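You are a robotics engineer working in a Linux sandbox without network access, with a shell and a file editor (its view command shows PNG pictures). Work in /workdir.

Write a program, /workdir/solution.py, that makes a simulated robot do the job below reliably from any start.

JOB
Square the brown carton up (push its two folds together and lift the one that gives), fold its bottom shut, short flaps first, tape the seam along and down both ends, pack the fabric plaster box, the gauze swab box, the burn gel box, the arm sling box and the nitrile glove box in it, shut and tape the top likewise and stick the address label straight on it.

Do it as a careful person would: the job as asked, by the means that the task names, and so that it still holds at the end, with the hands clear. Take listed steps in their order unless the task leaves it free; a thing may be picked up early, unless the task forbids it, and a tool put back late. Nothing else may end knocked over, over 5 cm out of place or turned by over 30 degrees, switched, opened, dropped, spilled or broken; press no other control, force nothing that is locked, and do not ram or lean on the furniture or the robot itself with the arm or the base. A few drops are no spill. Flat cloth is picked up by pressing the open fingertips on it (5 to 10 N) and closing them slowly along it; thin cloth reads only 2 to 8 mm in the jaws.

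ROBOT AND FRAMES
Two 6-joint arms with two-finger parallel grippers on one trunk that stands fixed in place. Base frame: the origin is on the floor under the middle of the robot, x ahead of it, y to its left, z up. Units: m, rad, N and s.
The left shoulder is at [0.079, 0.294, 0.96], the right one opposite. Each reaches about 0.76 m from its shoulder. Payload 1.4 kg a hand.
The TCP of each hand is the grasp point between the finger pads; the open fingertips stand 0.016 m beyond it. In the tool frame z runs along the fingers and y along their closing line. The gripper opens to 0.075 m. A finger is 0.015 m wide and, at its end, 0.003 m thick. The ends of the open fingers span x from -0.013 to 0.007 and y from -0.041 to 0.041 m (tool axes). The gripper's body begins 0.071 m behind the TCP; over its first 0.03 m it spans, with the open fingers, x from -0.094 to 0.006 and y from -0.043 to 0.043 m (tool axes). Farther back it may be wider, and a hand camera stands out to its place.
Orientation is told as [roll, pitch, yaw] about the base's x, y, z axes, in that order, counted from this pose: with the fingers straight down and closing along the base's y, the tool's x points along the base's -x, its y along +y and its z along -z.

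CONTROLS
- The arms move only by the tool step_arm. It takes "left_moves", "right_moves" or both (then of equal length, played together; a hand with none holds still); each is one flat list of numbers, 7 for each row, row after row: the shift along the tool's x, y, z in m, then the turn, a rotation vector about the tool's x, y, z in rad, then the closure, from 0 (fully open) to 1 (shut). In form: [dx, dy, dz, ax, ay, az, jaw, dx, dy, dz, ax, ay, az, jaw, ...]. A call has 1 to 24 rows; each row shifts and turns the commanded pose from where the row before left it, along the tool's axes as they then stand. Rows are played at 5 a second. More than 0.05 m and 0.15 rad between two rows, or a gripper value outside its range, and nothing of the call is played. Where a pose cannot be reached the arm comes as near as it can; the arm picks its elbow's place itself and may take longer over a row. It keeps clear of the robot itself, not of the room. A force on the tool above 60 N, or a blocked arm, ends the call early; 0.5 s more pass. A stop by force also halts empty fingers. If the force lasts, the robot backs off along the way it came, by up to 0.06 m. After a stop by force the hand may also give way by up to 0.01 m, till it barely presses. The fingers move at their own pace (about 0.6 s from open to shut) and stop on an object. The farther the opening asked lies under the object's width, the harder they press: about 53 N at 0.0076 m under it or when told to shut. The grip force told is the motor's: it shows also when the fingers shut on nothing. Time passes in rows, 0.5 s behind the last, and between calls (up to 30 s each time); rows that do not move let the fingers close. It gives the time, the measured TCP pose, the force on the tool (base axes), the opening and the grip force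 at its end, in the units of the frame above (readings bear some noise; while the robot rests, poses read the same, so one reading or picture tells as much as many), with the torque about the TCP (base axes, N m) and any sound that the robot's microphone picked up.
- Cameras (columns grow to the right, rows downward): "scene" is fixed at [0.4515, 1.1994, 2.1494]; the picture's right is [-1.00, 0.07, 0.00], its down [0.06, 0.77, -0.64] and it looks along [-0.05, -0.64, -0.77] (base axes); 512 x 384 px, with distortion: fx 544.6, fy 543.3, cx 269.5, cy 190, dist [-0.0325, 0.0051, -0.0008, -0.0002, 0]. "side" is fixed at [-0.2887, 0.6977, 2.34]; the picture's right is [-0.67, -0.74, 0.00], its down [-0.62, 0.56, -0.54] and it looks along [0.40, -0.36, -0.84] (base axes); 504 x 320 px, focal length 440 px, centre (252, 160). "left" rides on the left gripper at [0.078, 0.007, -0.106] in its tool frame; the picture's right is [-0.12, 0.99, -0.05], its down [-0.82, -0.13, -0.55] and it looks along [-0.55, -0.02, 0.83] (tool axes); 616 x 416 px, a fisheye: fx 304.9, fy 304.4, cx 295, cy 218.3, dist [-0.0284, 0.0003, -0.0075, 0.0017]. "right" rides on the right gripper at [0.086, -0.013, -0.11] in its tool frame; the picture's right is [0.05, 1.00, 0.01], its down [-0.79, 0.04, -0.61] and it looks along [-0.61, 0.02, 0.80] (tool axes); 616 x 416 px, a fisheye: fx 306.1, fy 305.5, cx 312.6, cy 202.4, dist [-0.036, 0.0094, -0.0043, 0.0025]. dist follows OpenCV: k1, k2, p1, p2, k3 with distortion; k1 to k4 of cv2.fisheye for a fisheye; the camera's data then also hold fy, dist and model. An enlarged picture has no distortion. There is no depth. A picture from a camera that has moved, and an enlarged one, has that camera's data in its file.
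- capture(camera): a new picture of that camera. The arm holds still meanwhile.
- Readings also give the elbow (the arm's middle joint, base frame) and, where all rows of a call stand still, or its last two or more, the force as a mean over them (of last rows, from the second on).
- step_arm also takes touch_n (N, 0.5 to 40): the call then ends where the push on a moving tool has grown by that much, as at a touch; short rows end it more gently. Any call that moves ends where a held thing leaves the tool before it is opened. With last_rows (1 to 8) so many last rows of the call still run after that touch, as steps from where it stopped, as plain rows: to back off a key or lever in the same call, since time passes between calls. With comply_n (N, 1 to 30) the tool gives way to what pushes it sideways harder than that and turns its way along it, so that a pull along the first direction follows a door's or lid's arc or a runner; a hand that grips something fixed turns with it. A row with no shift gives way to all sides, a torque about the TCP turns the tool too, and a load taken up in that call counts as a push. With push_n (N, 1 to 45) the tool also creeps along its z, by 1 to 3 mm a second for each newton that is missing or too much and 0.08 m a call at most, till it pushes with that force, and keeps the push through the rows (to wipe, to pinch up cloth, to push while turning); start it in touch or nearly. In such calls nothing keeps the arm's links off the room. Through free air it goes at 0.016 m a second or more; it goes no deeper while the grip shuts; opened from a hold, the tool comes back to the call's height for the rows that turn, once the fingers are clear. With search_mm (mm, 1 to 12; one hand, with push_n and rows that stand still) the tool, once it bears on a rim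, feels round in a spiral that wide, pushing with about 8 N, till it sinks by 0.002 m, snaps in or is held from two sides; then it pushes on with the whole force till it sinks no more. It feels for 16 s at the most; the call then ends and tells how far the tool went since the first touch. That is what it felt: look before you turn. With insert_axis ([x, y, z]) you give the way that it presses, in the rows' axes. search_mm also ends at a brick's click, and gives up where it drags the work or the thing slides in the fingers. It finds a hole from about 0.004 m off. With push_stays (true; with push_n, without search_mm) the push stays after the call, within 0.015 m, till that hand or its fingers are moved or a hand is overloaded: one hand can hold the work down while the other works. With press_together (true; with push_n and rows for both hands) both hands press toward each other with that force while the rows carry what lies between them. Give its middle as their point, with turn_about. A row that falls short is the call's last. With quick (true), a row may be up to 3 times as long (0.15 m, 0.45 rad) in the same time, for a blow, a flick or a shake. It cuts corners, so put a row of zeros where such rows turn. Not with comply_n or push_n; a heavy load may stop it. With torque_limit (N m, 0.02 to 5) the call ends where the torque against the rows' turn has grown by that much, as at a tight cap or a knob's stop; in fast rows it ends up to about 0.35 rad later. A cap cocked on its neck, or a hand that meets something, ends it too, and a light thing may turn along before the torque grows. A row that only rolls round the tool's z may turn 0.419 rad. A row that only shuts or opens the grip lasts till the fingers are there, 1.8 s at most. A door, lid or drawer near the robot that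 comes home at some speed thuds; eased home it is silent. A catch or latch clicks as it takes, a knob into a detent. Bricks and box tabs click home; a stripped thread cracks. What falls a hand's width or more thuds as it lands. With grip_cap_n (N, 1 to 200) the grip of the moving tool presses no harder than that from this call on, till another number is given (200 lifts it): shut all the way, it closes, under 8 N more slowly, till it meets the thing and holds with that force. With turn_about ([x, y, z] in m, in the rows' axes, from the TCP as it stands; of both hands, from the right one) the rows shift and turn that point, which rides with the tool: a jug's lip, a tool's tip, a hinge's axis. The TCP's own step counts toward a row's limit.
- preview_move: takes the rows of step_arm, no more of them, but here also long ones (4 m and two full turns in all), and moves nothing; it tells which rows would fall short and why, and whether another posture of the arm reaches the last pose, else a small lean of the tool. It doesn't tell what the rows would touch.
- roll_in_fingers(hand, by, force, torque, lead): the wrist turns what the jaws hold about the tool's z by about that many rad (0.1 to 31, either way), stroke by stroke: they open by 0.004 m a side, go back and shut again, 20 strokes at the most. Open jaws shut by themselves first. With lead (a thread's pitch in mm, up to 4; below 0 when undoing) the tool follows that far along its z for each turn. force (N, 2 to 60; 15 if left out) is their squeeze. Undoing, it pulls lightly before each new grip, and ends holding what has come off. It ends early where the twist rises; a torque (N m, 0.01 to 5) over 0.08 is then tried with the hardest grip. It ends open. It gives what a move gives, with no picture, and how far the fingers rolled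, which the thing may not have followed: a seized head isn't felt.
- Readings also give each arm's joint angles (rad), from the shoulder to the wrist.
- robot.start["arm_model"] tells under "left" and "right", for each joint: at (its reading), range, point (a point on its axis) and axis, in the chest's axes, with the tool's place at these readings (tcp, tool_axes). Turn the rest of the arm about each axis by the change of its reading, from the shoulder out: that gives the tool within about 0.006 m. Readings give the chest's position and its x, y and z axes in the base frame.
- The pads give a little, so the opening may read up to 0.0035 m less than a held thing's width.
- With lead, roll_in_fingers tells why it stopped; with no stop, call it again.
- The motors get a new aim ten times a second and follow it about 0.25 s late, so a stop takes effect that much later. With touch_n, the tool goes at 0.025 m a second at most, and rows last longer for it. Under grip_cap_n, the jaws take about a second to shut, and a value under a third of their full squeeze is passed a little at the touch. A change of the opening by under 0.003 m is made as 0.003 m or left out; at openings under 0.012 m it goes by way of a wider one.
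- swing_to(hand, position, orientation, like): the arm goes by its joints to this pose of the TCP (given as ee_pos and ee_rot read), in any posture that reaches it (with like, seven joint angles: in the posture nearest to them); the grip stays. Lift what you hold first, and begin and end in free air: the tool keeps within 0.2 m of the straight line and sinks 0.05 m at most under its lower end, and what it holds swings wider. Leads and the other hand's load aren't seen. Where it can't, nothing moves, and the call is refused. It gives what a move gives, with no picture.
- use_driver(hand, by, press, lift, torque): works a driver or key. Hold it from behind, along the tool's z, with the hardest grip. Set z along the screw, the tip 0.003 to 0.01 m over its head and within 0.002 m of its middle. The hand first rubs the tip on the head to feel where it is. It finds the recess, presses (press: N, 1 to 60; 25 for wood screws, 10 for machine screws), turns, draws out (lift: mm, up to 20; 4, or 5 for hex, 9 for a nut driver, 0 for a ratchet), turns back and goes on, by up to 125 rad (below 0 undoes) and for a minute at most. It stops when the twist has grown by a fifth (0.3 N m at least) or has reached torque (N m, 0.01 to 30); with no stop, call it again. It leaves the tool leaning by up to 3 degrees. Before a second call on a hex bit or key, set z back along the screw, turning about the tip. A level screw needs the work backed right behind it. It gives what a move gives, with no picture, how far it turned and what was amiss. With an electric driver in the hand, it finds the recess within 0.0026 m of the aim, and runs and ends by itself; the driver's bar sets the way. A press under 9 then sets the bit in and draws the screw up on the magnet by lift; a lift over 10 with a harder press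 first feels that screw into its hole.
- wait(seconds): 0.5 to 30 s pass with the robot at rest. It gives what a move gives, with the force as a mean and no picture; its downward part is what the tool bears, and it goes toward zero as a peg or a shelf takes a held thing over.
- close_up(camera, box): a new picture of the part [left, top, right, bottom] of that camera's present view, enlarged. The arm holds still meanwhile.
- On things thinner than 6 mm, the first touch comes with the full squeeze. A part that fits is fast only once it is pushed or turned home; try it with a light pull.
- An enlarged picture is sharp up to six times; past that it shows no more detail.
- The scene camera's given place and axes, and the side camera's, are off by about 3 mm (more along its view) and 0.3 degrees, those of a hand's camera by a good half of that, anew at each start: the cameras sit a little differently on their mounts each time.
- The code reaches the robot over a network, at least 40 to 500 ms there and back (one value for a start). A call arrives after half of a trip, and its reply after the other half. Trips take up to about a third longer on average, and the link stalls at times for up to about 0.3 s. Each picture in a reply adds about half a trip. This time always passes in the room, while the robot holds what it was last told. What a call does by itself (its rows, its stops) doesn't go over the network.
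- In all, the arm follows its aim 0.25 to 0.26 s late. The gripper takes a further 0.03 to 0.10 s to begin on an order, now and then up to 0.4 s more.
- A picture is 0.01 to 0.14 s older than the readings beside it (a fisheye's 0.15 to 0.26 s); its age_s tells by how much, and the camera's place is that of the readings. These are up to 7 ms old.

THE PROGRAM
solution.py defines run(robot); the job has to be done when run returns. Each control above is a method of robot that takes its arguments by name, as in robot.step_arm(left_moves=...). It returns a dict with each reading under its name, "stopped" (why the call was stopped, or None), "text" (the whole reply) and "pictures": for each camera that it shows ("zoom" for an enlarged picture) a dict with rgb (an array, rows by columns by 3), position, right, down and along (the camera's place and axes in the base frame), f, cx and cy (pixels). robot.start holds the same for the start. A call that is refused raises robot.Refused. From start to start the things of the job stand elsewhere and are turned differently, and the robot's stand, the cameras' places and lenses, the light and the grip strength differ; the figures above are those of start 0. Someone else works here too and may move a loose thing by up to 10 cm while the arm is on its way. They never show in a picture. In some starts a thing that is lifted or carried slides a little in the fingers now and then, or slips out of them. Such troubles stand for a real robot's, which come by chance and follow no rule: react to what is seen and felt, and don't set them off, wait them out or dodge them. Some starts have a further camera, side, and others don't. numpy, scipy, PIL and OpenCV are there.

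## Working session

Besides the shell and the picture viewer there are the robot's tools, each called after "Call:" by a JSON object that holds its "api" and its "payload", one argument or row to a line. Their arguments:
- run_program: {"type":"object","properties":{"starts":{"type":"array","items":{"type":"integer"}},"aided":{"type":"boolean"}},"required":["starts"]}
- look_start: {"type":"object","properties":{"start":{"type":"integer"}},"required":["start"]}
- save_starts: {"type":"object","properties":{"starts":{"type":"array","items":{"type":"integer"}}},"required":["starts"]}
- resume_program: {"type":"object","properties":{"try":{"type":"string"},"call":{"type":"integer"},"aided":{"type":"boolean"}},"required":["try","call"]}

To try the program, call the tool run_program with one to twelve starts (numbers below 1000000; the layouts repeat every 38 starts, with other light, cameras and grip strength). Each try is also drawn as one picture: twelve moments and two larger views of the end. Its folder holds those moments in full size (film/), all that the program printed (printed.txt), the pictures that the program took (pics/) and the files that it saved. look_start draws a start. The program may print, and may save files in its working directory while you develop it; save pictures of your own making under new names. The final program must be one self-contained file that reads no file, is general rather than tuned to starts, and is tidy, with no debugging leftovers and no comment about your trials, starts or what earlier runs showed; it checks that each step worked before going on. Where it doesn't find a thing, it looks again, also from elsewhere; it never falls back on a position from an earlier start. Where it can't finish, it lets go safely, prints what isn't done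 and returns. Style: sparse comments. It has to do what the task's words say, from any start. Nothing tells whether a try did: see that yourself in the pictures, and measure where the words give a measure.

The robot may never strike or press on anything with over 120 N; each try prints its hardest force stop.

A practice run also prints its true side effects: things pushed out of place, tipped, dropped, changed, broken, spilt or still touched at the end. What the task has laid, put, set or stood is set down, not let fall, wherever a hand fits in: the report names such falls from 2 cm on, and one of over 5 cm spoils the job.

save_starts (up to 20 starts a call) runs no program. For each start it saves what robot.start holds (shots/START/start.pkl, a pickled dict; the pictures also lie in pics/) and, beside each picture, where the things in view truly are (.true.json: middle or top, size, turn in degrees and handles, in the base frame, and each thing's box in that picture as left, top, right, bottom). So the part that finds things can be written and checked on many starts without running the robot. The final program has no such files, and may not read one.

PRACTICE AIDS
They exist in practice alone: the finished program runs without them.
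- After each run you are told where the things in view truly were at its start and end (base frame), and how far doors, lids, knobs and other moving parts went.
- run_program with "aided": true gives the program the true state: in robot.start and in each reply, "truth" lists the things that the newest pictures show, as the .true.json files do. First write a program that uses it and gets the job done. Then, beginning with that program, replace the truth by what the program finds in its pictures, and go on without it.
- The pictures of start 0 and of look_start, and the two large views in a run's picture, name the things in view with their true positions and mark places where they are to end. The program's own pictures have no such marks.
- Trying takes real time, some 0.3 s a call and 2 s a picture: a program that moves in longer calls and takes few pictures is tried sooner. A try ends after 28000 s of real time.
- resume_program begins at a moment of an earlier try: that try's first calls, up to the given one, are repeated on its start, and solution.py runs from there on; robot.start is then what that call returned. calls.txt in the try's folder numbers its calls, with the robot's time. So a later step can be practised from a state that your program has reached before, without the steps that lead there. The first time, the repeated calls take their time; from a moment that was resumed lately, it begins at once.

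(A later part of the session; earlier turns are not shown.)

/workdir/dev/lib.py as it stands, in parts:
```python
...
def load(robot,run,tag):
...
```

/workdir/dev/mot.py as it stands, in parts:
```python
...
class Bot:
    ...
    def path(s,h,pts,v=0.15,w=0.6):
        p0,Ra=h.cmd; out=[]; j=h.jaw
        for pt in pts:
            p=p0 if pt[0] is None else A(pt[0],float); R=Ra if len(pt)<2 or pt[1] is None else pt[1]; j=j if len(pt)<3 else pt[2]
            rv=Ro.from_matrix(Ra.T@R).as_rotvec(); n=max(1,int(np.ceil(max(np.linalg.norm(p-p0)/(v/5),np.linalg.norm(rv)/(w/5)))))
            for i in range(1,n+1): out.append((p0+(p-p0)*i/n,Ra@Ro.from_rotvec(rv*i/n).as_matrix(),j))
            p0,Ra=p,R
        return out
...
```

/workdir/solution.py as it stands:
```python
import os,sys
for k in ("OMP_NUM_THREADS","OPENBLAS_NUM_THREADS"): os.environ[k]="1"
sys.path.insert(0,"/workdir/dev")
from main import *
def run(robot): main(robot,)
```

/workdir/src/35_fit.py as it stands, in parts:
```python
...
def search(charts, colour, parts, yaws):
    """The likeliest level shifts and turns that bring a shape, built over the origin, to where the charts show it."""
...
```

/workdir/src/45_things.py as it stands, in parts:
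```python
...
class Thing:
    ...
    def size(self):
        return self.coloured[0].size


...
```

Call:
{"api": "run_program", "payload": {
  "starts": [114,117,119,121,124,126,127,128],
  "aided": true
}}

```text
start 114: the program ran to its end; ended at 1769 s after 1045 calls; force stops 0; side effects: rc gloves broken; picture: runs/117_start114/film.png
truly, at the start (base frame, m): brown carton middle [0.415, 0.091, 0.74], turned -69.0 degrees; fabric plaster box middle [0.446, 0.379, 0.75], turned -99.0 degrees; brown carton inside top [0.373, 0.075, 0.817], turned -69.0 degrees; gauze swab box middle [0.354, 0.388, 0.756], turned 35.0 degrees; burn gel box middle [0.478, -0.474, 0.752], turned 118.0 degrees; arm sling box middle [0.714, -0.365, 0.752], turned 98.0 degrees; nitrile glove box middle [0.36, 0.313, 0.753], turned -158.0 degrees; address label middle [0.546, 0.411, 0.813], turned -58.0 degrees; label feeder middle [0.576, 0.43, 0.775], turned -58.0 degrees; brown carton right bottom flap middle [0.403, -0.112, 0.741], turned to -0.0 degrees (shut 90.0, open 0.0); red tape gun middle [0.559, -0.209, 0.767], turned -37.0 degrees; brown carton back bottom flap middle [0.386, -0.081, 0.748], turned to 0.0 degrees (shut 90.0, open 0.0)
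truly, at the end (base frame, m): brown carton middle [0.465, 0.218, 0.79], turned -46.0 degrees; fabric plaster box middle [0.477, 0.149, 0.757], turned -36.0 degrees; brown carton inside top [0.41, 0.164, 0.745], turned -46.0 degrees; gauze swab box middle [0.419, 0.115, 0.763], turned 124.0 degrees; burn gel box middle [0.358, 0.184, 0.759], turned -55.0 degrees; arm sling box middle [0.409, 0.219, 0.759], turned -47.0 degrees; nitrile glove box middle [0.383, 0.191, 0.788], turned -47.0 degrees; address label middle [0.385, 0.135, 0.843], turned -136.0 degrees; brown carton left wall middle [0.333, 0.242, 0.79], turned to 88.1 degrees (shut 90.0, open 0.0); brown carton left top flap middle [0.361, 0.215, 0.837], turned to 89.9 degrees (shut 90.0, open 0.0); brown carton left bottom flap middle [0.361, 0.215, 0.743], turned to 89.7 degrees (shut 90.0, open 0.0); brown carton front top flap middle [0.437, 0.191, 0.841], turned to 90.2 degrees (shut 90.0, open 0.0)
truly, parts that move: brown carton right bottom flap turns from 90 (shut) to 0 (open) degrees: -0 at the start, -0 to 140.2 on the way, 89.7 at the end; brown carton back bottom flap turns from 90 (shut) to 0 (open) degrees: 0 at the start, -12.9 to 90.3 on the way, 90 at the end; brown carton left wall turns from 90 (shut) to 0 (open) degrees: 2 at the start, 2 to 135 on the way, 88.1 at the end; brown carton left top flap turns from 90 (shut) to 0 (open) degrees: 0 at the start, -1.5 to 115 on the way, 89.9 at the end; brown carton left bottom flap turns from 90 (shut) to 0 (open) degrees: 0 at the start, 0 to 142.3 on the way, 89.7 at the end; brown carton front top flap turns from 90 (shut) to 0 (open) degrees: 0 at the start, -1.5 to 90.3 on the way, 90.2 at the end; brown carton front bottom flap turns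 from 90 (shut) to 0 (open) degrees: 0 at the start, -1.7 to 90.3 on the way, 90 at the end; brown carton back wall turns from 90 (shut) to 0 (open) degrees: 178 at the start, 45 to 178 on the way, 91.9 at the end
DONE 1045 calls 2229 s 347 MB

start 117: the program ran to its end; ended at 1550 s after 921 calls; force stops 0; side effects: none; picture: runs/117_start117/film.png
truly, at the start (base frame, m): brown carton middle [0.437, -0.109, 0.736], turned -103.0 degrees; fabric plaster box middle [0.482, 0.125, 0.746], turned 171.0 degrees; brown carton inside top [0.394, -0.099, 0.813], turned -103.0 degrees; gauze swab box middle [0.368, 0.096, 0.752], turned 158.0 degrees; burn gel box middle [0.388, -0.652, 0.748], turned -19.0 degrees; arm sling box middle [0.45, 0.047, 0.748], turned -178.0 degrees; nitrile glove box middle [0.184, -0.568, 0.749], turned 81.0 degrees; address label middle [0.615, 0.102, 0.809], turned -103.0 degrees; red tape gun middle [0.395, -0.467, 0.763], turned -53.0 degrees; brown carton right wall middle [0.396, -0.29, 0.739], turned to 2.0 degrees (shut 90.0, open 0.0); brown carton back bottom flap middle [0.318, -0.235, 0.745], turned to 0.0 degrees (shut 90.0, open 0.0); brown carton back wall middle [0.404, -0.255, 0.745], turned to 178.0 degrees (shut 90.0, open 0.0)
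truly, at the end (base frame, m): brown carton middle [0.482, -0.057, 0.787], turned -49.0 degrees; fabric plaster box middle [0.382, -0.083, 0.754], turned -59.0 degrees; gauze swab box middle [0.457, -0.136, 0.788], turned -66.0 degrees; burn gel box middle [0.423, -0.042, 0.755], turned 123.0 degrees; arm sling box middle [0.438, -0.157, 0.755], turned -48.0 degrees; nitrile glove box middle [0.49, -0.116, 0.756], turned 130.0 degrees; address label middle [0.404, -0.132, 0.839], turned -138.0 degrees; red tape gun middle [0.404, -0.473, 0.763], turned -53.0 degrees; brown carton back wall middle [0.37, -0.162, 0.787], turned to 91.7 degrees (shut 90.0, open 0.0)
truly, parts that move: brown carton right wall turns from 90 (shut) to 0 (open) degrees: 2 at the start, 2 to 135 on the way, 88.3 at the end; brown carton back bottom flap turns from 90 (shut) to 0 (open) degrees: 0 at the start, -12.4 to 90.3 on the way, 90 at the end; brown carton back wall turns from 90 (shut) to 0 (open) degrees: 178 at the start, 45 to 178 on the way, 91.7 at the end; brown carton back top flap turns from 90 (shut) to 0 (open) degrees: 0 at the start, -7.7 to 90.3 on the way, 90.2 at the end; brown carton front bottom flap turns from 90 (shut) to 0 (open) degrees: 0 at the start, -2.5 to 90.3 on the way, 90 at the end; brown carton left bottom flap turns from 90 (shut) to 0 (open) degrees: 0 at the start, 0 to 135.6 on the way, 89.7 at the end; brown carton left wall turns from 90 (shut) to 0 (open) degrees: 2 at the start, 2 to 135 on the way, 88.3 at the end; brown carton right bottom flap turns from 90 (shut) to 0 (open) degrees: -0 at the start, -0 to 147.2 on the way, 89.9 at the end
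DONE 921 calls 1964 s 344 MB

start 119: the program ran to its end; ended at 1194 s after 664 calls; force stops 0; side effects: none; picture: runs/117_start119/film.png
truly, at the start (base frame, m): brown carton middle [0.34, 0.115, 0.743], turned -87.0 degrees; fabric plaster box middle [0.282, 0.278, 0.753], turned -79.0 degrees; brown carton inside top [0.295, 0.113, 0.82], turned -87.0 degrees; gauze swab box middle [0.27, 0.375, 0.759], turned 160.0 degrees; burn gel box middle [0.428, 0.427, 0.755], turned 177.0 degrees; arm sling box middle [0.329, -0.408, 0.755], turned 79.0 degrees; nitrile glove box middle [0.424, -0.453, 0.756], turned 149.0 degrees; address label middle [0.48, 0.331, 0.816], turned -84.0 degrees; brown carton left wall middle [0.338, 0.15, 0.749], turned to 2.0 degrees (shut 90.0, open 0.0); brown carton left bottom flap middle [0.253, 0.146, 0.749], turned to 0.0 degrees (shut 90.0, open 0.0); red tape gun middle [0.449, -0.278, 0.77], turned 0.0 degrees; brown carton left top flap middle [0.423, 0.154, 0.749], turned to 0.0 degrees (shut 90.0, open 0.0); brown carton front bottom flap middle [0.251, 0.111, 0.743], turned to 0.0 degrees (shut 90.0, open 0.0); brown carton front top flap middle [0.429, 0.119, 0.743], turned to 0.0 degrees (shut 90.0, open 0.0); label feeder middle [0.515, 0.335, 0.779], turned -84.0 degrees; brown carton back wall middle [0.347, -0.035, 0.752], turned to 178.0 degrees (shut 90.0, open 0.0)
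truly, at the end (base frame, m): brown carton middle [0.429, 0.033, 0.868], turned 146.0 degrees; fabric plaster box middle [0.348, -0.526, 0.753], turned 75.0 degrees; brown carton inside top [0.387, -0.031, 0.912], turned 146.0 degrees; gauze swab box middle [0.27, 0.375, 0.759], turned 160.0 degrees; burn gel box middle [0.428, 0.427, 0.755], turned 177.0 degrees; arm sling box middle [0.329, -0.408, 0.755], turned 79.0 degrees; nitrile glove box middle [0.424, -0.453, 0.756], turned 149.0 degrees; address label middle [0.48, 0.331, 0.816], turned -84.0 degrees
truly, parts that move: brown carton left wall turns from 90 (shut) to 0 (open) degrees: 2 at the start, 2 to 135 on the way, 70.5 at the end; brown carton left bottom flap turns from 90 (shut) to 0 (open) degrees: 0 at the start, 0 to 0 on the way, 0 at the end; brown carton left top flap turns from 90 (shut) to 0 (open) degrees: 0 at the start, 0 to 3.7 on the way, 0.8 at the end; brown carton front bottom flap turns from 90 (shut) to 0 (open) degrees: 0 at the start, 0 to 0.2 on the way, 0.2 at the end; brown carton front top flap turns from 90 (shut) to 0 (open) degrees: 0 at the start, 0 to 5 on the way, 0.5 at the end; brown carton back wall turns from 90 (shut) to 0 (open) degrees: 178 at the start, 45 to 178 on the way, 109.5 at the end; brown carton right bottom flap turns from 90 (shut) to 0 (open) degrees: -0 at the start, -0 to -0 on the way, -0 at the end; brown carton right wall turns from 90 (shut) to 0 (open) degrees: 2 at the start, 2 to 135 on the way, 70.5 at the end
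trouble: a finger slipped off a fold
  137 push_folds:79<square:117<square_up:120<persist:29
trouble: a finger slipped off a fold
  171 push_folds:79<square:117<square_up:120<persist:29
trouble: the carton does not stand as it should
  374 stand:227<persist:29
trouble: the carton does not stand as it should
  520 stand:227<persist:29
trouble: the carton does not stand as it should
  658 stand:227<persist:29
FAILED stand the carton up 664 the carton does not stand as it should stand:227<persist:29

start 121: the program ran to its end; ended at 1791 s after 888 calls; force stops 0; side effects: rc burn gel broken; picture: runs/117_start121/film.png
truly, at the start (base frame, m): brown carton middle [0.46, -0.138, 0.743], turned -105.0 degrees; fabric plaster box middle [0.423, 0.232, 0.754], turned 72.0 degrees; brown carton inside top [0.417, -0.127, 0.82], turned -105.0 degrees; gauze swab box middle [0.554, 0.086, 0.759], turned -166.0 degrees; burn gel box middle [0.46, 0.008, 0.755], turned -170.0 degrees; arm sling box middle [0.259, -0.61, 0.755], turned 101.0 degrees; nitrile glove box middle [0.37, -0.638, 0.756], turned -172.0 degrees; address label middle [0.644, 0.067, 0.816], turned -105.0 degrees; red tape gun middle [0.399, -0.492, 0.77], turned -40.0 degrees; brown carton right bottom flap middle [0.332, -0.296, 0.746], turned to -0.0 degrees (shut 90.0, open 0.0); brown carton right wall middle [0.414, -0.317, 0.746], turned to 2.0 degrees (shut 90.0, open 0.0); brown carton back bottom flap middle [0.337, -0.261, 0.752], turned to 0.0 degrees (shut 90.0, open 0.0); brown carton back wall middle [0.423, -0.283, 0.752], turned to 178.0 degrees (shut 90.0, open 0.0); brown carton back top flap middle [0.509, -0.305, 0.752], turned to 0.0 degrees (shut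 90.0, open 0.0)
truly, at the end (base frame, m): brown carton middle [0.493, -0.078, 0.794], turned -50.0 degrees; gauze swab box middle [0.41, -0.102, 0.794], turned -66.0 degrees; burn gel box middle [0.451, -0.183, 0.763], turned -38.0 degrees; arm sling box middle [0.493, -0.137, 0.763], turned -41.0 degrees; address label middle [0.405, -0.155, 0.846], turned -140.0 degrees; red tape gun middle [0.403, -0.496, 0.77], turned -39.0 degrees; brown carton back wall middle [0.375, -0.177, 0.794], turned to 90.0 degrees (shut 90.0, open 0.0); brown carton back top flap middle [0.404, -0.152, 0.844], turned to 90.2 degrees (shut 90.0, open 0.0)
truly, parts that move: brown carton right bottom flap turns from 90 (shut) to 0 (open) degrees: -0 at the start, -0 to 152 on the way, 89.7 at the end; brown carton right wall turns from 90 (shut) to 0 (open) degrees: 2 at the start, 2 to 135 on the way, 90 at the end; brown carton back bottom flap turns from 90 (shut) to 0 (open) degrees: 0 at the start, -9.4 to 90.4 on the way, 90 at the end; brown carton back wall turns from 90 (shut) to 0 (open) degrees: 178 at the start, 45 to 178 on the way, 90 at the end; brown carton back top flap turns from 90 (shut) to 0 (open) degrees: 0 at the start, -8.6 to 90.3 on the way, 90.2 at the end; brown carton front bottom flap turns from 90 (shut) to 0 (open) degrees: 0 at the start, -4.5 to 90.4 on the way, 90 at the end; brown carton left bottom flap turns from 90 (shut) to 0 (open) degrees: 0 at the start, 0 to 146.1 on the way, 89.7 at the end; brown carton left wall turns from 90 (shut) to 0 (open) degrees: 2 at the start, 2 to 135 on the way, 90 at the end
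trouble: a move was stopped: stopped in row 3 (right hand): the held thing left the tool; the commanded pose is now the measured one
  542 play:214<withdraw:187<take:51<fetch:153<bring:161<pack_one:55<persist:
DONE 888 calls 2255 s 334 MB

start 124: the program ran to its end; ended at 2219 s after 1156 calls; force stops 0; side effects: none; picture: runs/117_start124/film.png
truly, at the start (base frame, m): brown carton middle [0.481, 0.203, 0.746], turned -79.0 degrees; fabric plaster box middle [0.456, 0.537, 0.757], turned -111.0 degrees; brown carton inside top [0.437, 0.194, 0.823], turned -79.0 degrees; gauze swab box middle [0.34, 0.413, 0.763], turned -79.0 degrees; burn gel box middle [0.731, -0.268, 0.759], turned -37.0 degrees; arm sling box middle [0.548, 0.401, 0.759], turned -46.0 degrees; nitrile glove box middle [0.517, -0.263, 0.76], turned 75.0 degrees; address label middle [0.578, 0.542, 0.819], turned -71.0 degrees; brown carton back bottom flap middle [0.423, 0.039, 0.755], turned to 0.0 degrees (shut 90.0, open 0.0); brown carton left bottom flap middle [0.391, 0.221, 0.753], turned to 0.0 degrees (shut 90.0, open 0.0); brown carton front bottom flap middle [0.394, 0.186, 0.746], turned to 0.0 degrees (shut 90.0, open 0.0); brown carton left wall middle [0.474, 0.237, 0.753], turned to 2.0 degrees (shut 90.0, open 0.0); brown carton back wall middle [0.51, 0.056, 0.755], turned to 178.0 degrees (shut 90.0, open 0.0); brown carton left top flap middle [0.557, 0.254, 0.753], turned to 0.0 degrees (shut 90.0, open 0.0); label feeder middle [0.611, 0.554, 0.782], turned -71.0 degrees; brown carton front top flap middle [0.568, 0.22, 0.746], turned to 0.0 degrees (shut 90.0, open 0.0)
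truly, at the end (base frame, m): brown carton middle [0.561, 0.023, 0.797], turned -34.0 degrees; address label middle [0.578, 0.542, 0.819], turned -71.0 degrees; red tape gun middle [0.488, -0.324, 0.773], turned -59.0 degrees
truly, parts that move: brown carton back bottom flap turns from 90 (shut) to 0 (open) degrees: 0 at the start, -9.5 to 90.4 on the way, 90 at the end; brown carton left bottom flap turns from 90 (shut) to 0 (open) degrees: 0 at the start, 0 to 141.8 on the way, 89.7 at the end; brown carton front bottom flap turns from 90 (shut) to 0 (open) degrees: 0 at the start, -0.7 to 90.3 on the way, 90 at the end; brown carton left wall turns from 90 (shut) to 0 (open) degrees: 2 at the start, 2 to 135 on the way, 87.7 at the end; brown carton back wall turns from 90 (shut) to 0 (open) degrees: 178 at the start, 45 to 178 on the way, 92.3 at the end; brown carton left top flap turns from 90 (shut) to 0 (open) degrees: 0 at the start, -0.3 to 139 on the way, 89.9 at the end; brown carton front top flap turns from 90 (shut) to 0 (open) degrees: 0 at the start, -0.9 to 90.3 on the way, 90.2 at the end; brown carton back top flap turns from 90 (shut) to 0 (open) degrees: 0 at the start, -5.6 to 90.3 on the way, 90.2 at the end
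trouble: the tape did not take all along the seam
  877 tape_seam:201<persist:29
trouble: the tape did not take all along the seam
  1014 tape_seam:201<persist:29
trouble: the tape did not take all along the seam
  1149 tape_seam:201<persist:29
FAILED tape the top 1156 the tape did not take all along the seam tape_seam:201<persist:29

start 126: the program ran to its end; ended at 1872 s after 980 calls; force stops 0; side effects: none; picture: runs/117_start126/film.png
truly, at the start (base frame, m): brown carton middle [0.399, 0.133, 0.74], turned -89.0 degrees; fabric plaster box middle [0.394, 0.32, 0.751], turned -65.0 degrees; brown carton inside top [0.355, 0.132, 0.817], turned -89.0 degrees; gauze swab box middle [0.28, 0.381, 0.757], turned -82.0 degrees; burn gel box middle [0.475, -0.346, 0.753], turned -29.0 degrees; arm sling box middle [0.301, 0.284, 0.753], turned 32.0 degrees; nitrile glove box middle [0.397, -0.385, 0.754], turned -120.0 degrees; address label middle [0.52, 0.381, 0.813], turned -89.0 degrees; brown carton left bottom flap middle [0.313, 0.166, 0.746], turned to 0.0 degrees (shut 90.0, open 0.0); brown carton left wall middle [0.398, 0.168, 0.746], turned to 2.0 degrees (shut 90.0, open 0.0); red tape gun middle [0.442, -0.217, 0.767], turned -15.0 degrees; brown carton front bottom flap middle [0.31, 0.131, 0.74], turned to 0.0 degrees (shut 90.0, open 0.0); brown carton left top flap middle [0.483, 0.17, 0.746], turned to 0.0 degrees (shut 90.0, open 0.0); brown carton front top flap middle [0.488, 0.135, 0.74], turned to 0.0 degrees (shut 90.0, open 0.0); label feeder middle [0.555, 0.381, 0.776], turned -89.0 degrees; brown carton back bottom flap middle [0.314, -0.019, 0.749], turned to 0.0 degrees (shut 90.0, open 0.0)
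truly, at the end (base frame, m): brown carton middle [0.492, -0.101, 0.79], turned -41.0 degrees; gauze swab box middle [0.501, -0.157, 0.765], turned 146.0 degrees; burn gel box middle [0.43, -0.094, 0.76], turned 134.0 degrees; arm sling box middle [0.442, -0.155, 0.792], turned 138.0 degrees; address label middle [0.52, 0.381, 0.813], turned -89.0 degrees; red tape gun middle [0.281, -0.391, 0.767], turned -73.0 degrees; brown carton back top flap middle [0.414, -0.197, 0.865], turned to 51.4 degrees (shut 90.0, open 0.0); brown carton back wall middle [0.395, -0.22, 0.791], turned to 91.8 degrees (shut 90.0, open 0.0)
truly, parts that move: brown carton left bottom flap turns from 90 (shut) to 0 (open) degrees: 0 at the start, 0 to 145.2 on the way, 89.7 at the end; brown carton left wall turns from 90 (shut) to 0 (open) degrees: 2 at the start, 2 to 135 on the way, 88.2 at the end; brown carton front bottom flap turns from 90 (shut) to 0 (open) degrees: 0 at the start, -2.3 to 90.3 on the way, 90 at the end; brown carton left top flap turns from 90 (shut) to 0 (open) degrees: 0 at the start, 0 to 144.7 on the way, 87.5 at the end; brown carton front top flap turns from 90 (shut) to 0 (open) degrees: 0 at the start, -1.9 to 56 on the way, 31.2 at the end; brown carton back bottom flap turns from 90 (shut) to 0 (open) degrees: 0 at the start, -16 to 90.3 on the way, 90 at the end; brown carton right bottom flap turns from 90 (shut) to 0 (open) degrees: -0 at the start, -0 to 140.9 on the way, 89.7 at the end; brown carton right wall turns from 90 (shut) to 0 (open) degrees: 2 at the start, 2 to 88.8 on the way, 88.2 at the end
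trouble: the tape did not take all along the seam
  459 tape_seam:201<persist:29
trouble: there is no room to tape the carton
  946 lay_strip:168<tape_seam:195<persist:29
trouble: there is no room to tape the carton
  960 lay_strip:168<tape_seam:195<persist:29
trouble: there is no room to tape the carton
  974 lay_strip:168<tape_seam:195<persist:29
FAILED tape the top 980 there is no room to tape the carton lay_strip:168<tape_seam:195<persist:29

start 127: the program ran to its end; ended at 2205 s after 1196 calls; force stops 0; side effects: none; picture: runs/117_start127/film.png
truly, at the start (base frame, m): brown carton middle [0.464, 0.102, 0.738], turned -91.0 degrees; fabric plaster box middle [0.491, 0.312, 0.749], turned -113.0 degrees; brown carton inside top [0.419, 0.103, 0.815], turned -91.0 degrees; gauze swab box middle [0.365, 0.32, 0.755], turned 80.0 degrees; burn gel box middle [0.414, -0.386, 0.751], turned -45.0 degrees; arm sling box middle [0.364, 0.411, 0.751], turned -92.0 degrees; nitrile glove box middle [0.51, -0.446, 0.752], turned 2.0 degrees; address label middle [0.61, 0.323, 0.812], turned -110.0 degrees; red tape gun middle [0.479, -0.25, 0.766], turned 11.0 degrees; brown carton right bottom flap middle [0.374, -0.081, 0.741], turned to -0.0 degrees (shut 90.0, open 0.0); brown carton right wall middle [0.459, -0.083, 0.741], turned to 2.0 degrees (shut 90.0, open 0.0); brown carton back bottom flap middle [0.371, -0.046, 0.748], turned to 0.0 degrees (shut 90.0, open 0.0)
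truly, at the end (base frame, m): brown carton middle [0.484, 0.042, 0.789], turned -54.0 degrees; brown carton inside top [0.421, -0.002, 0.745], turned -54.0 degrees; address label middle [0.453, 0.019, 0.842], turned -144.0 degrees
truly, parts that move: brown carton right bottom flap turns from 90 (shut) to 0 (open) degrees: -0 at the start, -0 to 138.9 on the way, 89.7 at the end; brown carton right wall turns from 90 (shut) to 0 (open) degrees: 2 at the start, 2 to 135 on the way, 88.5 at the end; brown carton back bottom flap turns from 90 (shut) to 0 (open) degrees: 0 at the start, -12.8 to 90.3 on the way, 90 at the end; brown carton left bottom flap turns from 90 (shut) to 0 (open) degrees: 0 at the start, 0 to 144.9 on the way, 89.7 at the end; brown carton left wall turns from 90 (shut) to 0 (open) degrees: 2 at the start, 2 to 135 on the way, 88.5 at the end; brown carton front bottom flap turns from 90 (shut) to 0 (open) degrees: 0 at the start, -1.8 to 90.3 on the way, 90 at the end; brown carton left top flap turns from 90 (shut) to 0 (open) degrees: 0 at the start, 0 to 117.9 on the way, 89.9 at the end; brown carton front top flap turns from 90 (shut) to 0 (open) degrees: 0 at the start, -1.6 to 90.3 on the way, 90.2 at the end
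trouble: the burn gel box is no longer where it was
  75 confirm:179<take:44<relay:119<put_aside:144<passes:89<make_room:111<pe
trouble: the arm sling box has slipped out of the fingers
  520 see_held:192<lay:72<bring:162<pack_one:55<persist:29
trouble: the near flap does not stay folded
  768 fold_long_flaps:146<persist:29
trouble: the carton gives way to the roller
  945 press:105<roll:114<lay_strip:181<tape_seam:195<persist:29
DONE 1196 calls 2932 s 340 MB

start 128: the program ran to its end; ended at 1644 s after 997 calls; force stops 0; side effects: rc burn gel broken; picture: runs/117_start128/film.png
truly, at the start (base frame, m): brown carton middle [0.453, 0.15, 0.739], turned -88.0 degrees; fabric plaster box middle [0.311, 0.373, 0.75], turned -120.0 degrees; brown carton inside top [0.409, 0.148, 0.816], turned -88.0 degrees; gauze swab box middle [0.454, 0.436, 0.756], turned -160.0 degrees; burn gel box middle [0.498, 0.345, 0.752], turned -2.0 degrees; arm sling box middle [0.371, -0.328, 0.752], turned -44.0 degrees; nitrile glove box middle [0.638, -0.341, 0.753], turned 23.0 degrees; address label middle [0.571, 0.399, 0.812], turned -88.0 degrees; brown carton back bottom flap middle [0.369, -0.003, 0.748], turned to 0.0 degrees (shut 90.0, open 0.0); brown carton back wall middle [0.458, 0.0, 0.748], turned to 178.0 degrees (shut 90.0, open 0.0); brown carton front bottom flap middle [0.365, 0.147, 0.739], turned to 0.0 degrees (shut 90.0, open 0.0); brown carton left bottom flap middle [0.367, 0.182, 0.746], turned to 0.0 degrees (shut 90.0, open 0.0); brown carton back top flap middle [0.547, 0.003, 0.748], turned to 0.0 degrees (shut 90.0, open 0.0); brown carton left wall middle [0.452, 0.185, 0.746], turned to 2.0 degrees (shut 90.0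, open 0.0); red tape gun middle [0.495, -0.212, 0.766], turned -3.0 degrees; brown carton front top flap middle [0.542, 0.152, 0.739], turned to 0.0 degrees (shut 90.0, open 0.0)
truly, at the end (base frame, m): brown carton middle [0.498, 0.089, 0.79], turned -46.0 degrees; fabric plaster box middle [0.505, 0.023, 0.758], turned -38.0 degrees; gauze swab box middle [0.452, 0.041, 0.795], turned 45.0 degrees; burn gel box middle [0.466, -0.023, 0.76], turned 133.0 degrees; address label middle [0.472, 0.062, 0.842], turned -136.0 degrees
truly, parts that move: brown carton back bottom flap turns from 90 (shut) to 0 (open) degrees: 0 at the start, -11.8 to 90.3 on the way, 90.2 at the end; brown carton back wall turns from 90 (shut) to 0 (open) degrees: 178 at the start, 45 to 178 on the way, 91.5 at the end; brown carton front bottom flap turns from 90 (shut) to 0 (open) degrees: 0 at the start, -1.4 to 90.3 on the way, 90 at the end; brown carton left bottom flap turns from 90 (shut) to 0 (open) degrees: 0 at the start, 0 to 138.9 on the way, 89.7 at the end; brown carton back top flap turns from 90 (shut) to 0 (open) degrees: 0 at the start, -5.7 to 90.3 on the way, 90.2 at the end; brown carton left wall turns from 90 (shut) to 0 (open) degrees: 2 at the start, 2 to 135 on the way, 88.5 at the end; brown carton front top flap turns from 90 (shut) to 0 (open) degrees: 0 at the start, -1.4 to 90.3 on the way, 90.2 at the end; brown carton left top flap turns from 90 (shut) to 0 (open) degrees: 0 at the start, -0.8 to 141.4 on the way, 89.9 at the end
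trouble: the burn gel box is no longer where it was
  471 confirm:179<take:44<fetch:153<bring:161<pack_one:55<persist:29
DONE 997 calls 2129 s 342 MB
```

```bash
cd /workdir; for d in runs/117_start*; do echo $d $(grep -n "crack" $d/log.txt | cut -d: -f2) $(grep "confirm:[0-9]*<take\|^==" $d/log.txt | awk '/^==/{printf " %s:",$2; next}{printf "%s",substr($3,1,1)}' | sed 's/ [0-9]*: / /g; s/ [0-9]*: / /g; s/ [0-9]*: / /g'); done; for s in 114 121 128; do n=$(grep crack runs/117_start$s/log.txt | head -1 | cut -d' ' -f1); grep -B1 -A1 crack runs/117_start$s/log.txt | cut -c1-150; dev/who 117_start$s $((n-2)) $((n+2)) 130; done
```

```text
runs/117_start114 679 SOUND crack 0:ab 1:t 7:t 10:a 11:b 12:ff 13:gg 14:nn 17:t 18:l 20:t 21:
runs/117_start117 0:abg 1:t 7:t 10:b 11:n 12:a 13:f 14:g 17:t 18:l 20:t 21:
runs/117_start119 0:f 1:t 4:
runs/117_start121 430 SOUND crack 0:b 1:t 7:t 10:b 11:n 12:a 13:f 14:gg 17:t 18:l 20:t 21:
runs/117_start124 0:n 1:t 7:t 10:n 11:g 12:bb 13:aa 14:ff 17:ttt
runs/117_start126 0:nabf 1:t 7:tt 10:b 11:n 12:g 13:ff 14:a 17:
runs/117_start127 0:btbf 1:t 7:t 10:b 11:aa 12:n 13:g 14:f 17:tt 18:l 20:t 21:
runs/117_start128 585 SOUND crack 0:ab 1:t 7:t 10:btn 11:a 12:bb 13:ff 14:g 17:t 18:l 20:t 21:
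673 SEE nitrile confirm:177<take:44 leri 82/81 d 2,3,0/0 ERR [-2  2  1]/0 tilt0
679 SOUND crack
685 SEE nitrile see_held:193<lay:72 scrile 56/67 d -3,2,-1/-1 ERR [-1 -1  3]/-1 tilt0
677 reach:182 l[361 315 767] g75.0 F[-0.1 -0. 0.4] e[-2 0 -1]
678 reach:182 l[361 315 768] g75.0 F[0. -0. 0.1] e[-2 0 -2]
679 take:46 crack l[361 315 768] g41.6 F[0. -0. -0.1] e[-3 0 -2]
680 take:50 l[362 315 784] g41.6 F[-0.1 -0. 1.3] e[-4 0 -3]
681 withdraw:187 l[358 315 807] g41.6 F[0.2 -0.1 1. ] e[0 0 -2]
427 SEE burn ge confirm:177<take:44 lesi 74/71 d 0,0,-1/0 ERR [-9  1  0]/0 tilt0
430 SOUND crack
435 SEE burn ge see_held:193<lay:72 le 51/60 d 0,-2,3/0 ERR [-7 -2 -1]/1 tilt2
428 travel:149 l[497 187 807] g74.9 F[0. -0.3 -1. ] e[1 0 2]
429 reach:181 l[492 164 766] g74.9 F[-0.1 0.2 -0. ] e[-1 -1 0]
430 take:46 crack l[490 162 761] g26.4 F[0.2 -0.7 -1.1] e[2 1 6]
431 take:50 l[493 161 781] g26.4 F[-0.6 0.1 0.4] e[-1 1 0]
432 withdraw:187 l[490 162 801] g26.4 F[-0.3 -0.3 -0.5] e[2 1 4]
579 SEE burn ge confirm:177<take:44 scsi 60/60 d -4,-1,0/-1 ERR [-5 -2  0]/0 tilt0
585 SOUND crack
591 SEE burn ge see_held:193<lay:72 scle 52/45 d -2,1,-1/1 ERR [-4 -5 -1]/0 tilt2
583 reach:182 l[389 301 762] g75.0 F[-0.5 -0.3 1. ] e[2 -2 2]
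584 reach:182 l[392 300 763] g75.0 F[-0.5 -0.6 1.8] e[-1 0 0]
585 take:46 crack l[392 300 763] g28.8 F[-0.5 -0.5 1.8] e[-1 -1 0]
586 take:50 l[394 301 779] g28.8 F[-0.1 -0.2 0.9] e[-3 -1 0]
587 withdraw:187 l[391 299 885] g28.8 F[-0.3 -0.3 1. ] e[0 1 1]
```

```bash
cd /workdir && cat > dev/t1.py <<'E'
from lib import *
import glob,re
R=[]
for d in sorted(glob.glob('/workdir/runs/117_*'))+sorted(glob.glob('/workdir/runs/112_*')):
    run=os.path.basename(d)
    try: b,w,lay=load(None,run,'0')
    except Exception as e: print(run,e); continue
    who=[l for l in open(d+'/who.txt')]; cnt={}
    for l in open(d+'/log.txt'):
        m=re.match(r'(\d+) SEE (.{7}) +confirm:\d+<take',l)
        if not m or m[2].startswith(('tape','label')): continue
        n=int(m[1]); box=next(x for x in w.boxes if x.name.startswith(m[2].strip()))
        L=[x for x in who if n<int(x.split()[0])<n+12 and re.search(r'^\d+ step_arm take:4[56]',x)]
        if not L: continue
        g=float(re.search(r' g([\d.]+)',L[0])[1]); t=b.T.get(box.name,{}).get('size',[0,0])[1]*1e3
        cnt[box.name]=cnt.get(box.name,0)+1
        R.append((run[:3],round(t%3,2),run[9:],box.name[:3],cnt[box.name],re.search(r' ([lr])\[',L[0])[1],round(t,1),round(box.size[1]*1e3-t,1),round(g-t,1),'CRACK'*('crack' in L[0])))
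print(b.T[box.name])
for r in sorted(R): print(*r[1:],end=' | ' )
E
dev/py t1.py | fold -w 4000
```

```text
{'name': 'fabric plaster box', 'centre': [0.274, 0.37, 0.757], 'size': [0.082, 0.048, 0.025], 'yaw': -168.0, 'tilt': 0, 'foot_top_z': [0.745, 0.77]}
0.0 111 bur 1 r 33.0 -0.6 -0.6  | 0.0 111 fab 1 r 48.0 -0.7 -0.8  | 0.0 111 fab 2 r 48.0 -0.7 -0.4  | 0.0 78 arm 1 r 51.0 -1.8 -2.2  | 0.0 78 arm 2 r 51.0 -1.8 -2.5  | 0.0 78 arm 3 r 51.0 -1.8 -2.5  | 0.0 78 bur 1 r 33.0 -0.3 -1.2  | 0.0 78 bur 2 r 33.0 -0.3 -0.8  | 0.0 80 arm 1 r 51.0 -0.6 -0.5  | 0.0 80 arm 2 r 51.0 -0.6 -0.5 
```

```bash
cd /workdir && cat dev/py; sed -i '$d' dev/t1.py; sed -i '$d' dev/t1.py; cat >> dev/t1.py <<'E'
from itertools import groupby
for k,g in groupby(sorted(R,key=lambda r:(r[0],r[3],r[6],r[2])),key=lambda r:(r[0],r[3])):
    print(*k,' | '.join('%s w%d e%+.1f: '%(s,(g2:=list(g_))[0][6],g2[0][7])+' '.join('%s%.1f%s'%(r[5],r[8],'!'*bool(r[9])) for r in g2) for s,g_ in groupby(g,key=lambda r:r[2])))
E
dev/py t1.py
```

```text
#!/bin/sh
112 arm 82 w48 e-0.4: l-0.5 l-0.5 | 111 w50 e-1.6: l-0.4 l-0.4 | 87 w50 e-1.2: l-0.9 | 94 w50 e-1.0: r0.2 | 78 w51 e-1.8: r-2.2 r-2.5 r-2.5 | 80 w51 e-0.6: r-0.5 r-0.5
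112 bur 77 w32 e+0.3: l-8.0! l-8.6 l-8.9 | 82 w32 e-0.7: l-1.0 l-1.0 | 87 w32 e-0.1: r0.4 | 111 w33 e-0.6: r-0.6 | 78 w33 e-0.3: r-1.2 r-0.8 | 80 w33 e+0.4: l0.0 l0.0
112 fab 82 w46 e-0.3: l-0.3 l-0.3 | 111 w48 e-0.7: r-0.8 r-0.4 | 94 w48 e+0.2: l0.3 | 78 w49 e-0.7: l-0.9 l-3.5 r-3.9 | 80 w49 e-0.2: l-0.2 l-0.2
112 gau 82 w50 e+0.3: r-0.3 r-0.3 | 111 w52 e+0.7: l-0.4 l-0.8 | 78 w53 e+0.2: l-0.8 r-0.5 | 80 w53 e+0.4: r-0.2
112 nit 82 w44 e-0.4: r-0.1 | 111 w46 e-0.8: l-0.4 l-0.4 | 87 w46 e-1.7: r-0.4 | 78 w47 e-1.1: l-4.8! r-4.5 | 80 w47 e-0.7: r-0.1
117 arm 117 w48 e-0.4: l-0.1 l-0.1 | 114 w49 e-0.2: r-0.4 r-0.2 | 121 w49 e-1.1: r-2.4 | 127 w50 e-0.8: l-0.7 l-0.7 | 126 w51 e-1.1: l-0.9 l-0.8 | 124 w52 e-1.0: l-0.6 r-0.8 | 128 w52 e-1.2: r-2.7 r-3.7
117 bur 114 w32 e+0.2: r0.2 r-0.4 | 117 w32 e-1.0: r-0.8 r-0.8 | 121 w32 e-0.1: l-0.8 l-5.6! | 127 w32 e+0.0: r0.2 r0.5 | 126 w33 e-0.5: r-0.2 r-0.2 | 124 w34 e-0.7: r-1.0 l-0.3 | 128 w34 e+0.0: l-2.5 l-4.0 l-5.2!
117 fab 117 w46 e-0.4: r0.0 | 119 w47 e-0.3: r-0.2 | 121 w47 e-1.0: r-0.9 | 114 w48 e-1.2: l-1.2 l-3.2 | 127 w48 e-1.1: l-0.4 l-0.4 | 126 w49 e-1.4: l-0.8 l-0.8 r-0.4 | 124 w50 e-0.5: l-0.7 l-0.9 | 128 w50 e-0.8: l-1.5 l-2.2
117 gau 117 w50 e+0.4: l-0.2 l-0.2 | 114 w51 e+0.6: l-0.4 l-0.6 | 121 w51 e+0.1: r-1.8 r-2.5 | 127 w52 e+0.0: l-0.7 | 126 w53 e-0.2: l-1.0 | 124 w54 e-0.2: l-0.7 | 128 w54 e-0.1: l-3.2
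117 nit 117 w45 e-1.0: r-0.5 | 121 w45 e+0.1: r-0.6 | 114 w46 e-0.9: l-4.4! r-4.4 | 127 w46 e-1.4: r-0.2 | 126 w47 e-1.2: r-0.8 r-0.8 | 124 w48 e-1.1: r-0.7 r-0.5 | 128 w48 e-1.2: r-2.3
```

```bash
cd /workdir; for r in 105 106 107 108 109 110; do echo == $r; grep -v "^import\|^for k\|^sys\|^from" runs/${r}_*/solution.py | grep "jaw\|grip\|cap" | cut -c1-200 | head -6; cat runs/${r}_*/printed.txt | cut -c1-260 | head -7; done
```

```text
== 105
        b.grip(h,box.size[1]+0.009)
        def jaw(gaps,cap):
            r=b.call('step_arm',**{h.name+'_moves':[x for g in gaps for x in (0,0,0,0,0,0,1-g/.075)]},grip_cap_n=cap)
            return '%g:%.1f/%.1f%s'%(cap,h.gap*1000,r[h.name+'_finger_force'],r.get('heard') or '')
        out=[jaw(list(np.repeat(box.size[1]+np.arange(.006,-.0061,-.003),2))+[0,0],3)]
        for cap in (5,7,9,11,13,16,20,25,30,40):
nitril 46 3:45.6/3.4 5:45.6/3.0 7:42.0/6.9crack
arm sl 49 3:49.0/5.7 5:49.0/5.3 7:49.0/5.0 9:46.5/6.4 11:45.4/7.7crack
burn g 33 3:32.5/3.2 5:32.5/3.9 7:32.5/4.0 9:31.4/5.8 11:30.5/8.1 13:27.4/10.1crack
fabric 48 3:47.6/2.2 5:40.0/0.0crack
gauze  53 3:49.0/3.5 5:49.0/4.5 7:44.8/4.8crack
== 106
    def jaw(gaps,cap,dz=0):
        r=b.call('step_arm',**{h.name+'_moves':[x for g in gaps for x in (0,0,dz*s[0],0,0,0,1-g/.075)]},**({'grip_cap_n':cap} if cap else {}))
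    for cap in (2,5,7.9):
            jaw([g,g],200); out.append(jaw([0],cap,.001)); s[0]*=-1
        print(cap,*out,'then',jaw([0],0),jaw([0],0))
            jaw([g,g],200); t=b.t; out.append(jaw([0],cap)+'(%.1fs)'%(b.t-t)+jaw([0,0],0))
2 22.1/5.5 21.8/19.7 22.1/4.4 29.1/0.0 23.0/0.0 26.9/0.0 37.8/0.0 37.8/0.0 35.0/0.0 40.9/0.1 44.0/0.1 49.0/0.0 then 33.9/0.0 22.1/14.6
  whole 22.1/5.2(1.9s)22.1/5.1 22.1/5.0(2.2s)22.1/5.2 22.1/5.4(2.7s)22.1/5.4 22.1/5.2(3.5s)22.1/5.2 22.1/5.1(3.6s)22.1/4.3 22.1/4.9(4.5s)22.1/5.6 22.1/5.2(5.1s)22.1/5.0 22.1/4.4(4.4s)22.1/5.2
5 22.1/5.3 21.8/19.7 22.1/5.5 21.8/9.2 26.0/0.1 35.0/0.0 37.8/0.0 28.0/0.1 37.5/0.1 22.1/0.0 47.0/0.0 47.3/0.6 then 26.3/0.1 22.1/5.3
  whole 22.1/5.4(1.8s)22.1/5.4 22.1/4.9(2.3s)22.1/5.0 22.1/4.2(2.4s)22.1/4.1 22.1/20.4(2.9s)22.1/5.2 22.1/4.7(3.6s)22.1/4.5 22.1/3.9(4.6s)22.1/4.1 22.1/5.0(4.5s)22.1/4.1 22.1/4.9(4.6s)22.1/5.2
7.9 22.1/19.5 22.1/9.7 22.1/0.3 28.0/0.0 22.1/9.7 26.0/0.2 22.1/14.9 32.2/0.1 44.2/0.2 38.1/0.0 51.2/0.1 50.1/0.0 then 35.3/0.0 22.1/9.2
  whole 22.1/9.8(1.2s)22.1/10.3 22.1/10.3(2.1s)22.1/10.0 22.1/9.8(2.8s)22.1/10.0 22.1/10.3(3.5s)22.1/10.3 22.1/10.5(3.9s)22.1/10.3 22.1/10.3(4.9s)22.1/9.9 22.1/7.3(4.6s)22.1/7.4 22.1/5.3(4.4s)22.1/5.1
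raise 22.1/5.4 22.1/5.5 22.1/6.0 22.1/5.2 22.1/5.6 22.1/5.6 22.1/5.5 22.1/15.2 22.1/14.5 22.1/14.7 22.1/19.8 22.1/10.7 22.1/5.4 22.1/5.1
== 107
        def jaw(gaps):
            out.append(jaw([g+.004,g]))
        b.grip(h,box.opening); withdraw(b,h,w.room())
tape g 23.0:23.0/0 22.5:22.1/0 22.0:22.1/1 21.5:22.1/5 21.0:22.1/7 20.5:22.1/8 20.0:21.8/16 19.5:21.8/20 19.0:21.8/22 18.5:21.8/25
nitril 47.7:47.9/0 47.2:47.0/0 46.7:47.0/0 46.2:45.9/0crack
arm sl 51.0:51.0/1 50.5:51.0/0 50.0:50.1/1 49.5:49.6/2 49.0:48.2/6 48.5:48.7/3 48.0:48.2/4 47.5:48.2/4 47.0:47.9/6 46.5:46.2/0crack
burn g 34.8:35.0/0 34.3:33.9/0 33.8:33.9/0 33.3:33.0/1 32.8:33.3/1 32.3:32.8/3 31.8:31.4/0crack
fabric 50.1:49.8/0 49.6:49.8/0 49.1:48.7/0 48.6:48.7/0 48.1:47.9/1 47.6:46.2/4 47.1:47.3/0 46.6:46.8/2 46.1:46.5/3 45.6:46.2/5 45.1:45.4/0crack
gauze  54.6:54.9/0 54.1:53.8/0 53.6:53.8/0 53.1:52.6/0 52.6:52.6/0 52.1:51.8/1 51.6:52.1/1 51.1:51.5/2 50.6:51.0/3 50.1:50.7/3 49.6:49.0/4 49.1:49.3/2 48.6:48.7/2 48.1:48.2/3 47.6:47.9/4 47.1:47.9/4 46.6:46.2/4crack
== 108
        def jaw(gaps,cap=200):
            r=b.call('step_arm',**{h.name+'_moves':[x for g in gaps for x in (0,0,0,0,0,0,1-g/.075)]},grip_cap_n=cap)
                f=jaw([g+.008,g]); n+=1
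        def capped(c):
            jaw([box.size[1]+R.uniform(.008,.014)]); return '%.0f'%jaw([0,0,0],c)
        for name,fn,n in (('probe',probe,5),('c1',lambda:capped(1),12),('c2',lambda:capped(2),10),('c3',lambda:capped(3),10),('c5',lambda:capped(5),10)):
nitril probe 5.3/3 5.7/3 2.9/4 5.6/4 0.0/7 CRACK
arm sl probe 5.0/3 2.4/3 2.8/4 0.0/3 CRACK
burn g probe 2.5/4 6.2/4 2.6/3 3.2/6 15.0/3 CRACK
fabric probe 2.6/5 3.6/3 4.9/5 3.6/6 6.0/5 c1 15 CRACK
gauze  probe 2.5/3 3.0/3 2.7/5 4.1/5 2.8/6 c1 0 4 4 1 3 2 5 1 4 2 4 2 c2 4 3 3 5 CRACK
== 109
        def jaw(gaps,cap=200):
            r=b.call('step_arm',**{h.name+'_moves':[x for g in gaps for x in (0,0,0,0,0,0,1-g/.075)]},grip_cap_n=cap)
                    g=box.size[1]+.004+R.uniform(0,.002); jaw([g+d,g+d,g,g]); o.append('%.1f'%((h.gap-g)*1e3))
                    jaw([g+.012,g+.003]); t+=1
                f=jaw([g+.0015,g+.00005]); n+=1
        b.grip(h,box.opening); withdraw(b,h,w.room())
0.004 0.0 -0.1 0.3 0.4 -0.1 -0.3 0.3 0.1
0.006 0.4 -0.4 -0.1 0.4 -0.2 0.3 0.1 0.1
0.008 -0.2 0.4 -0.2 -0.4 0.4 0.2 0.2 0.2
0.012 0.3 -0.4 -0.5 -0.4 0.1 0.2 0.1 -0.4
0.02 0.1 0.1 -0.6 -0.2 -0.6 -0.3 -0.4 -0.3
nitril 3/-0.4/0 3/-0.7/4 3/-0.4/0 4/-0.7/2 4/-0.6/0 4/-0.6/5 3/-0.3/7 5/-0.4/17 3/-1.4/7 3/-1.2/6 4/-1.7/2 3/-1.3/0 6/-1.1/12 6/-1.4/7
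arm sl 3/0.3/0 5/0.2/2 4/-1.0/9 0/-0.2/0 CRACK
== 110
        def jaw(gaps,cap=200):
            r=b.call('step_arm',**{h.name+'_moves':[x for g in gaps for x in (0,0,0,0,0,0,1-g/.075)]},grip_cap_n=cap)
            jaw([g+.009]*3,3); jaw([g+.016,g+.016,g+.006,g+.006])
            f=jaw([0]*4,3); g1=h.gap; r=b.call('wait',seconds=10)
        jaw([g+.009]*3,3); b.grip(h,box.opening); withdraw(b,h,w.room())
nitril 5,5/-0.6,-0.6 5,5/-1.5,-1.5 2,3/-0.9,-0.9 5,6/-2.3,-2.3 3,3/-2.0,-2.0 6,5/-2.6,-2.6 6,6/-3.1,-3.1 6,6/-3.7,-3.7 CRACK
arm sl 5,5/-0.0,-0.0 6,6/-0.6,-0.6 5,5/-0.6,-0.6 6,6/-1.1,-1.1 6,5/-1.1,-1.1 2,2/-0.6,-0.6 2,3/-0.8,-0.8 4,5/-0.8,-1.1
burn g 5,5/-0.6,-0.6 5,5/-0.6,-0.6 5,5/-0.6,-0.6 5,5/-0.6,-0.6 6,6/-1.4,-1.4 6,5/-1.4,-1.4 5,5/-1.4,-1.4 2,2/-0.9,-0.9
fabric 2,2/-0.5,-0.5 5,5/-1.6,-1.6 3,2/-1.1,-1.1 2,2/-0.8,-0.8 5,4/-1.6,-1.6 2,2/-1.3,-1.3 3,3/-1.6,-1.6 3,2/-1.1,-1.1
gauze  3,3/-1.9,-1.9 4,4/-2.8,-2.8 4,4/-3.0,-3.0 4,3/-3.3,-3.3 5,5/-4.2,-4.2 4,4/-4.4,-4.4 2,3/-3.9,-3.9 3,3/-3.3,-3.3
```

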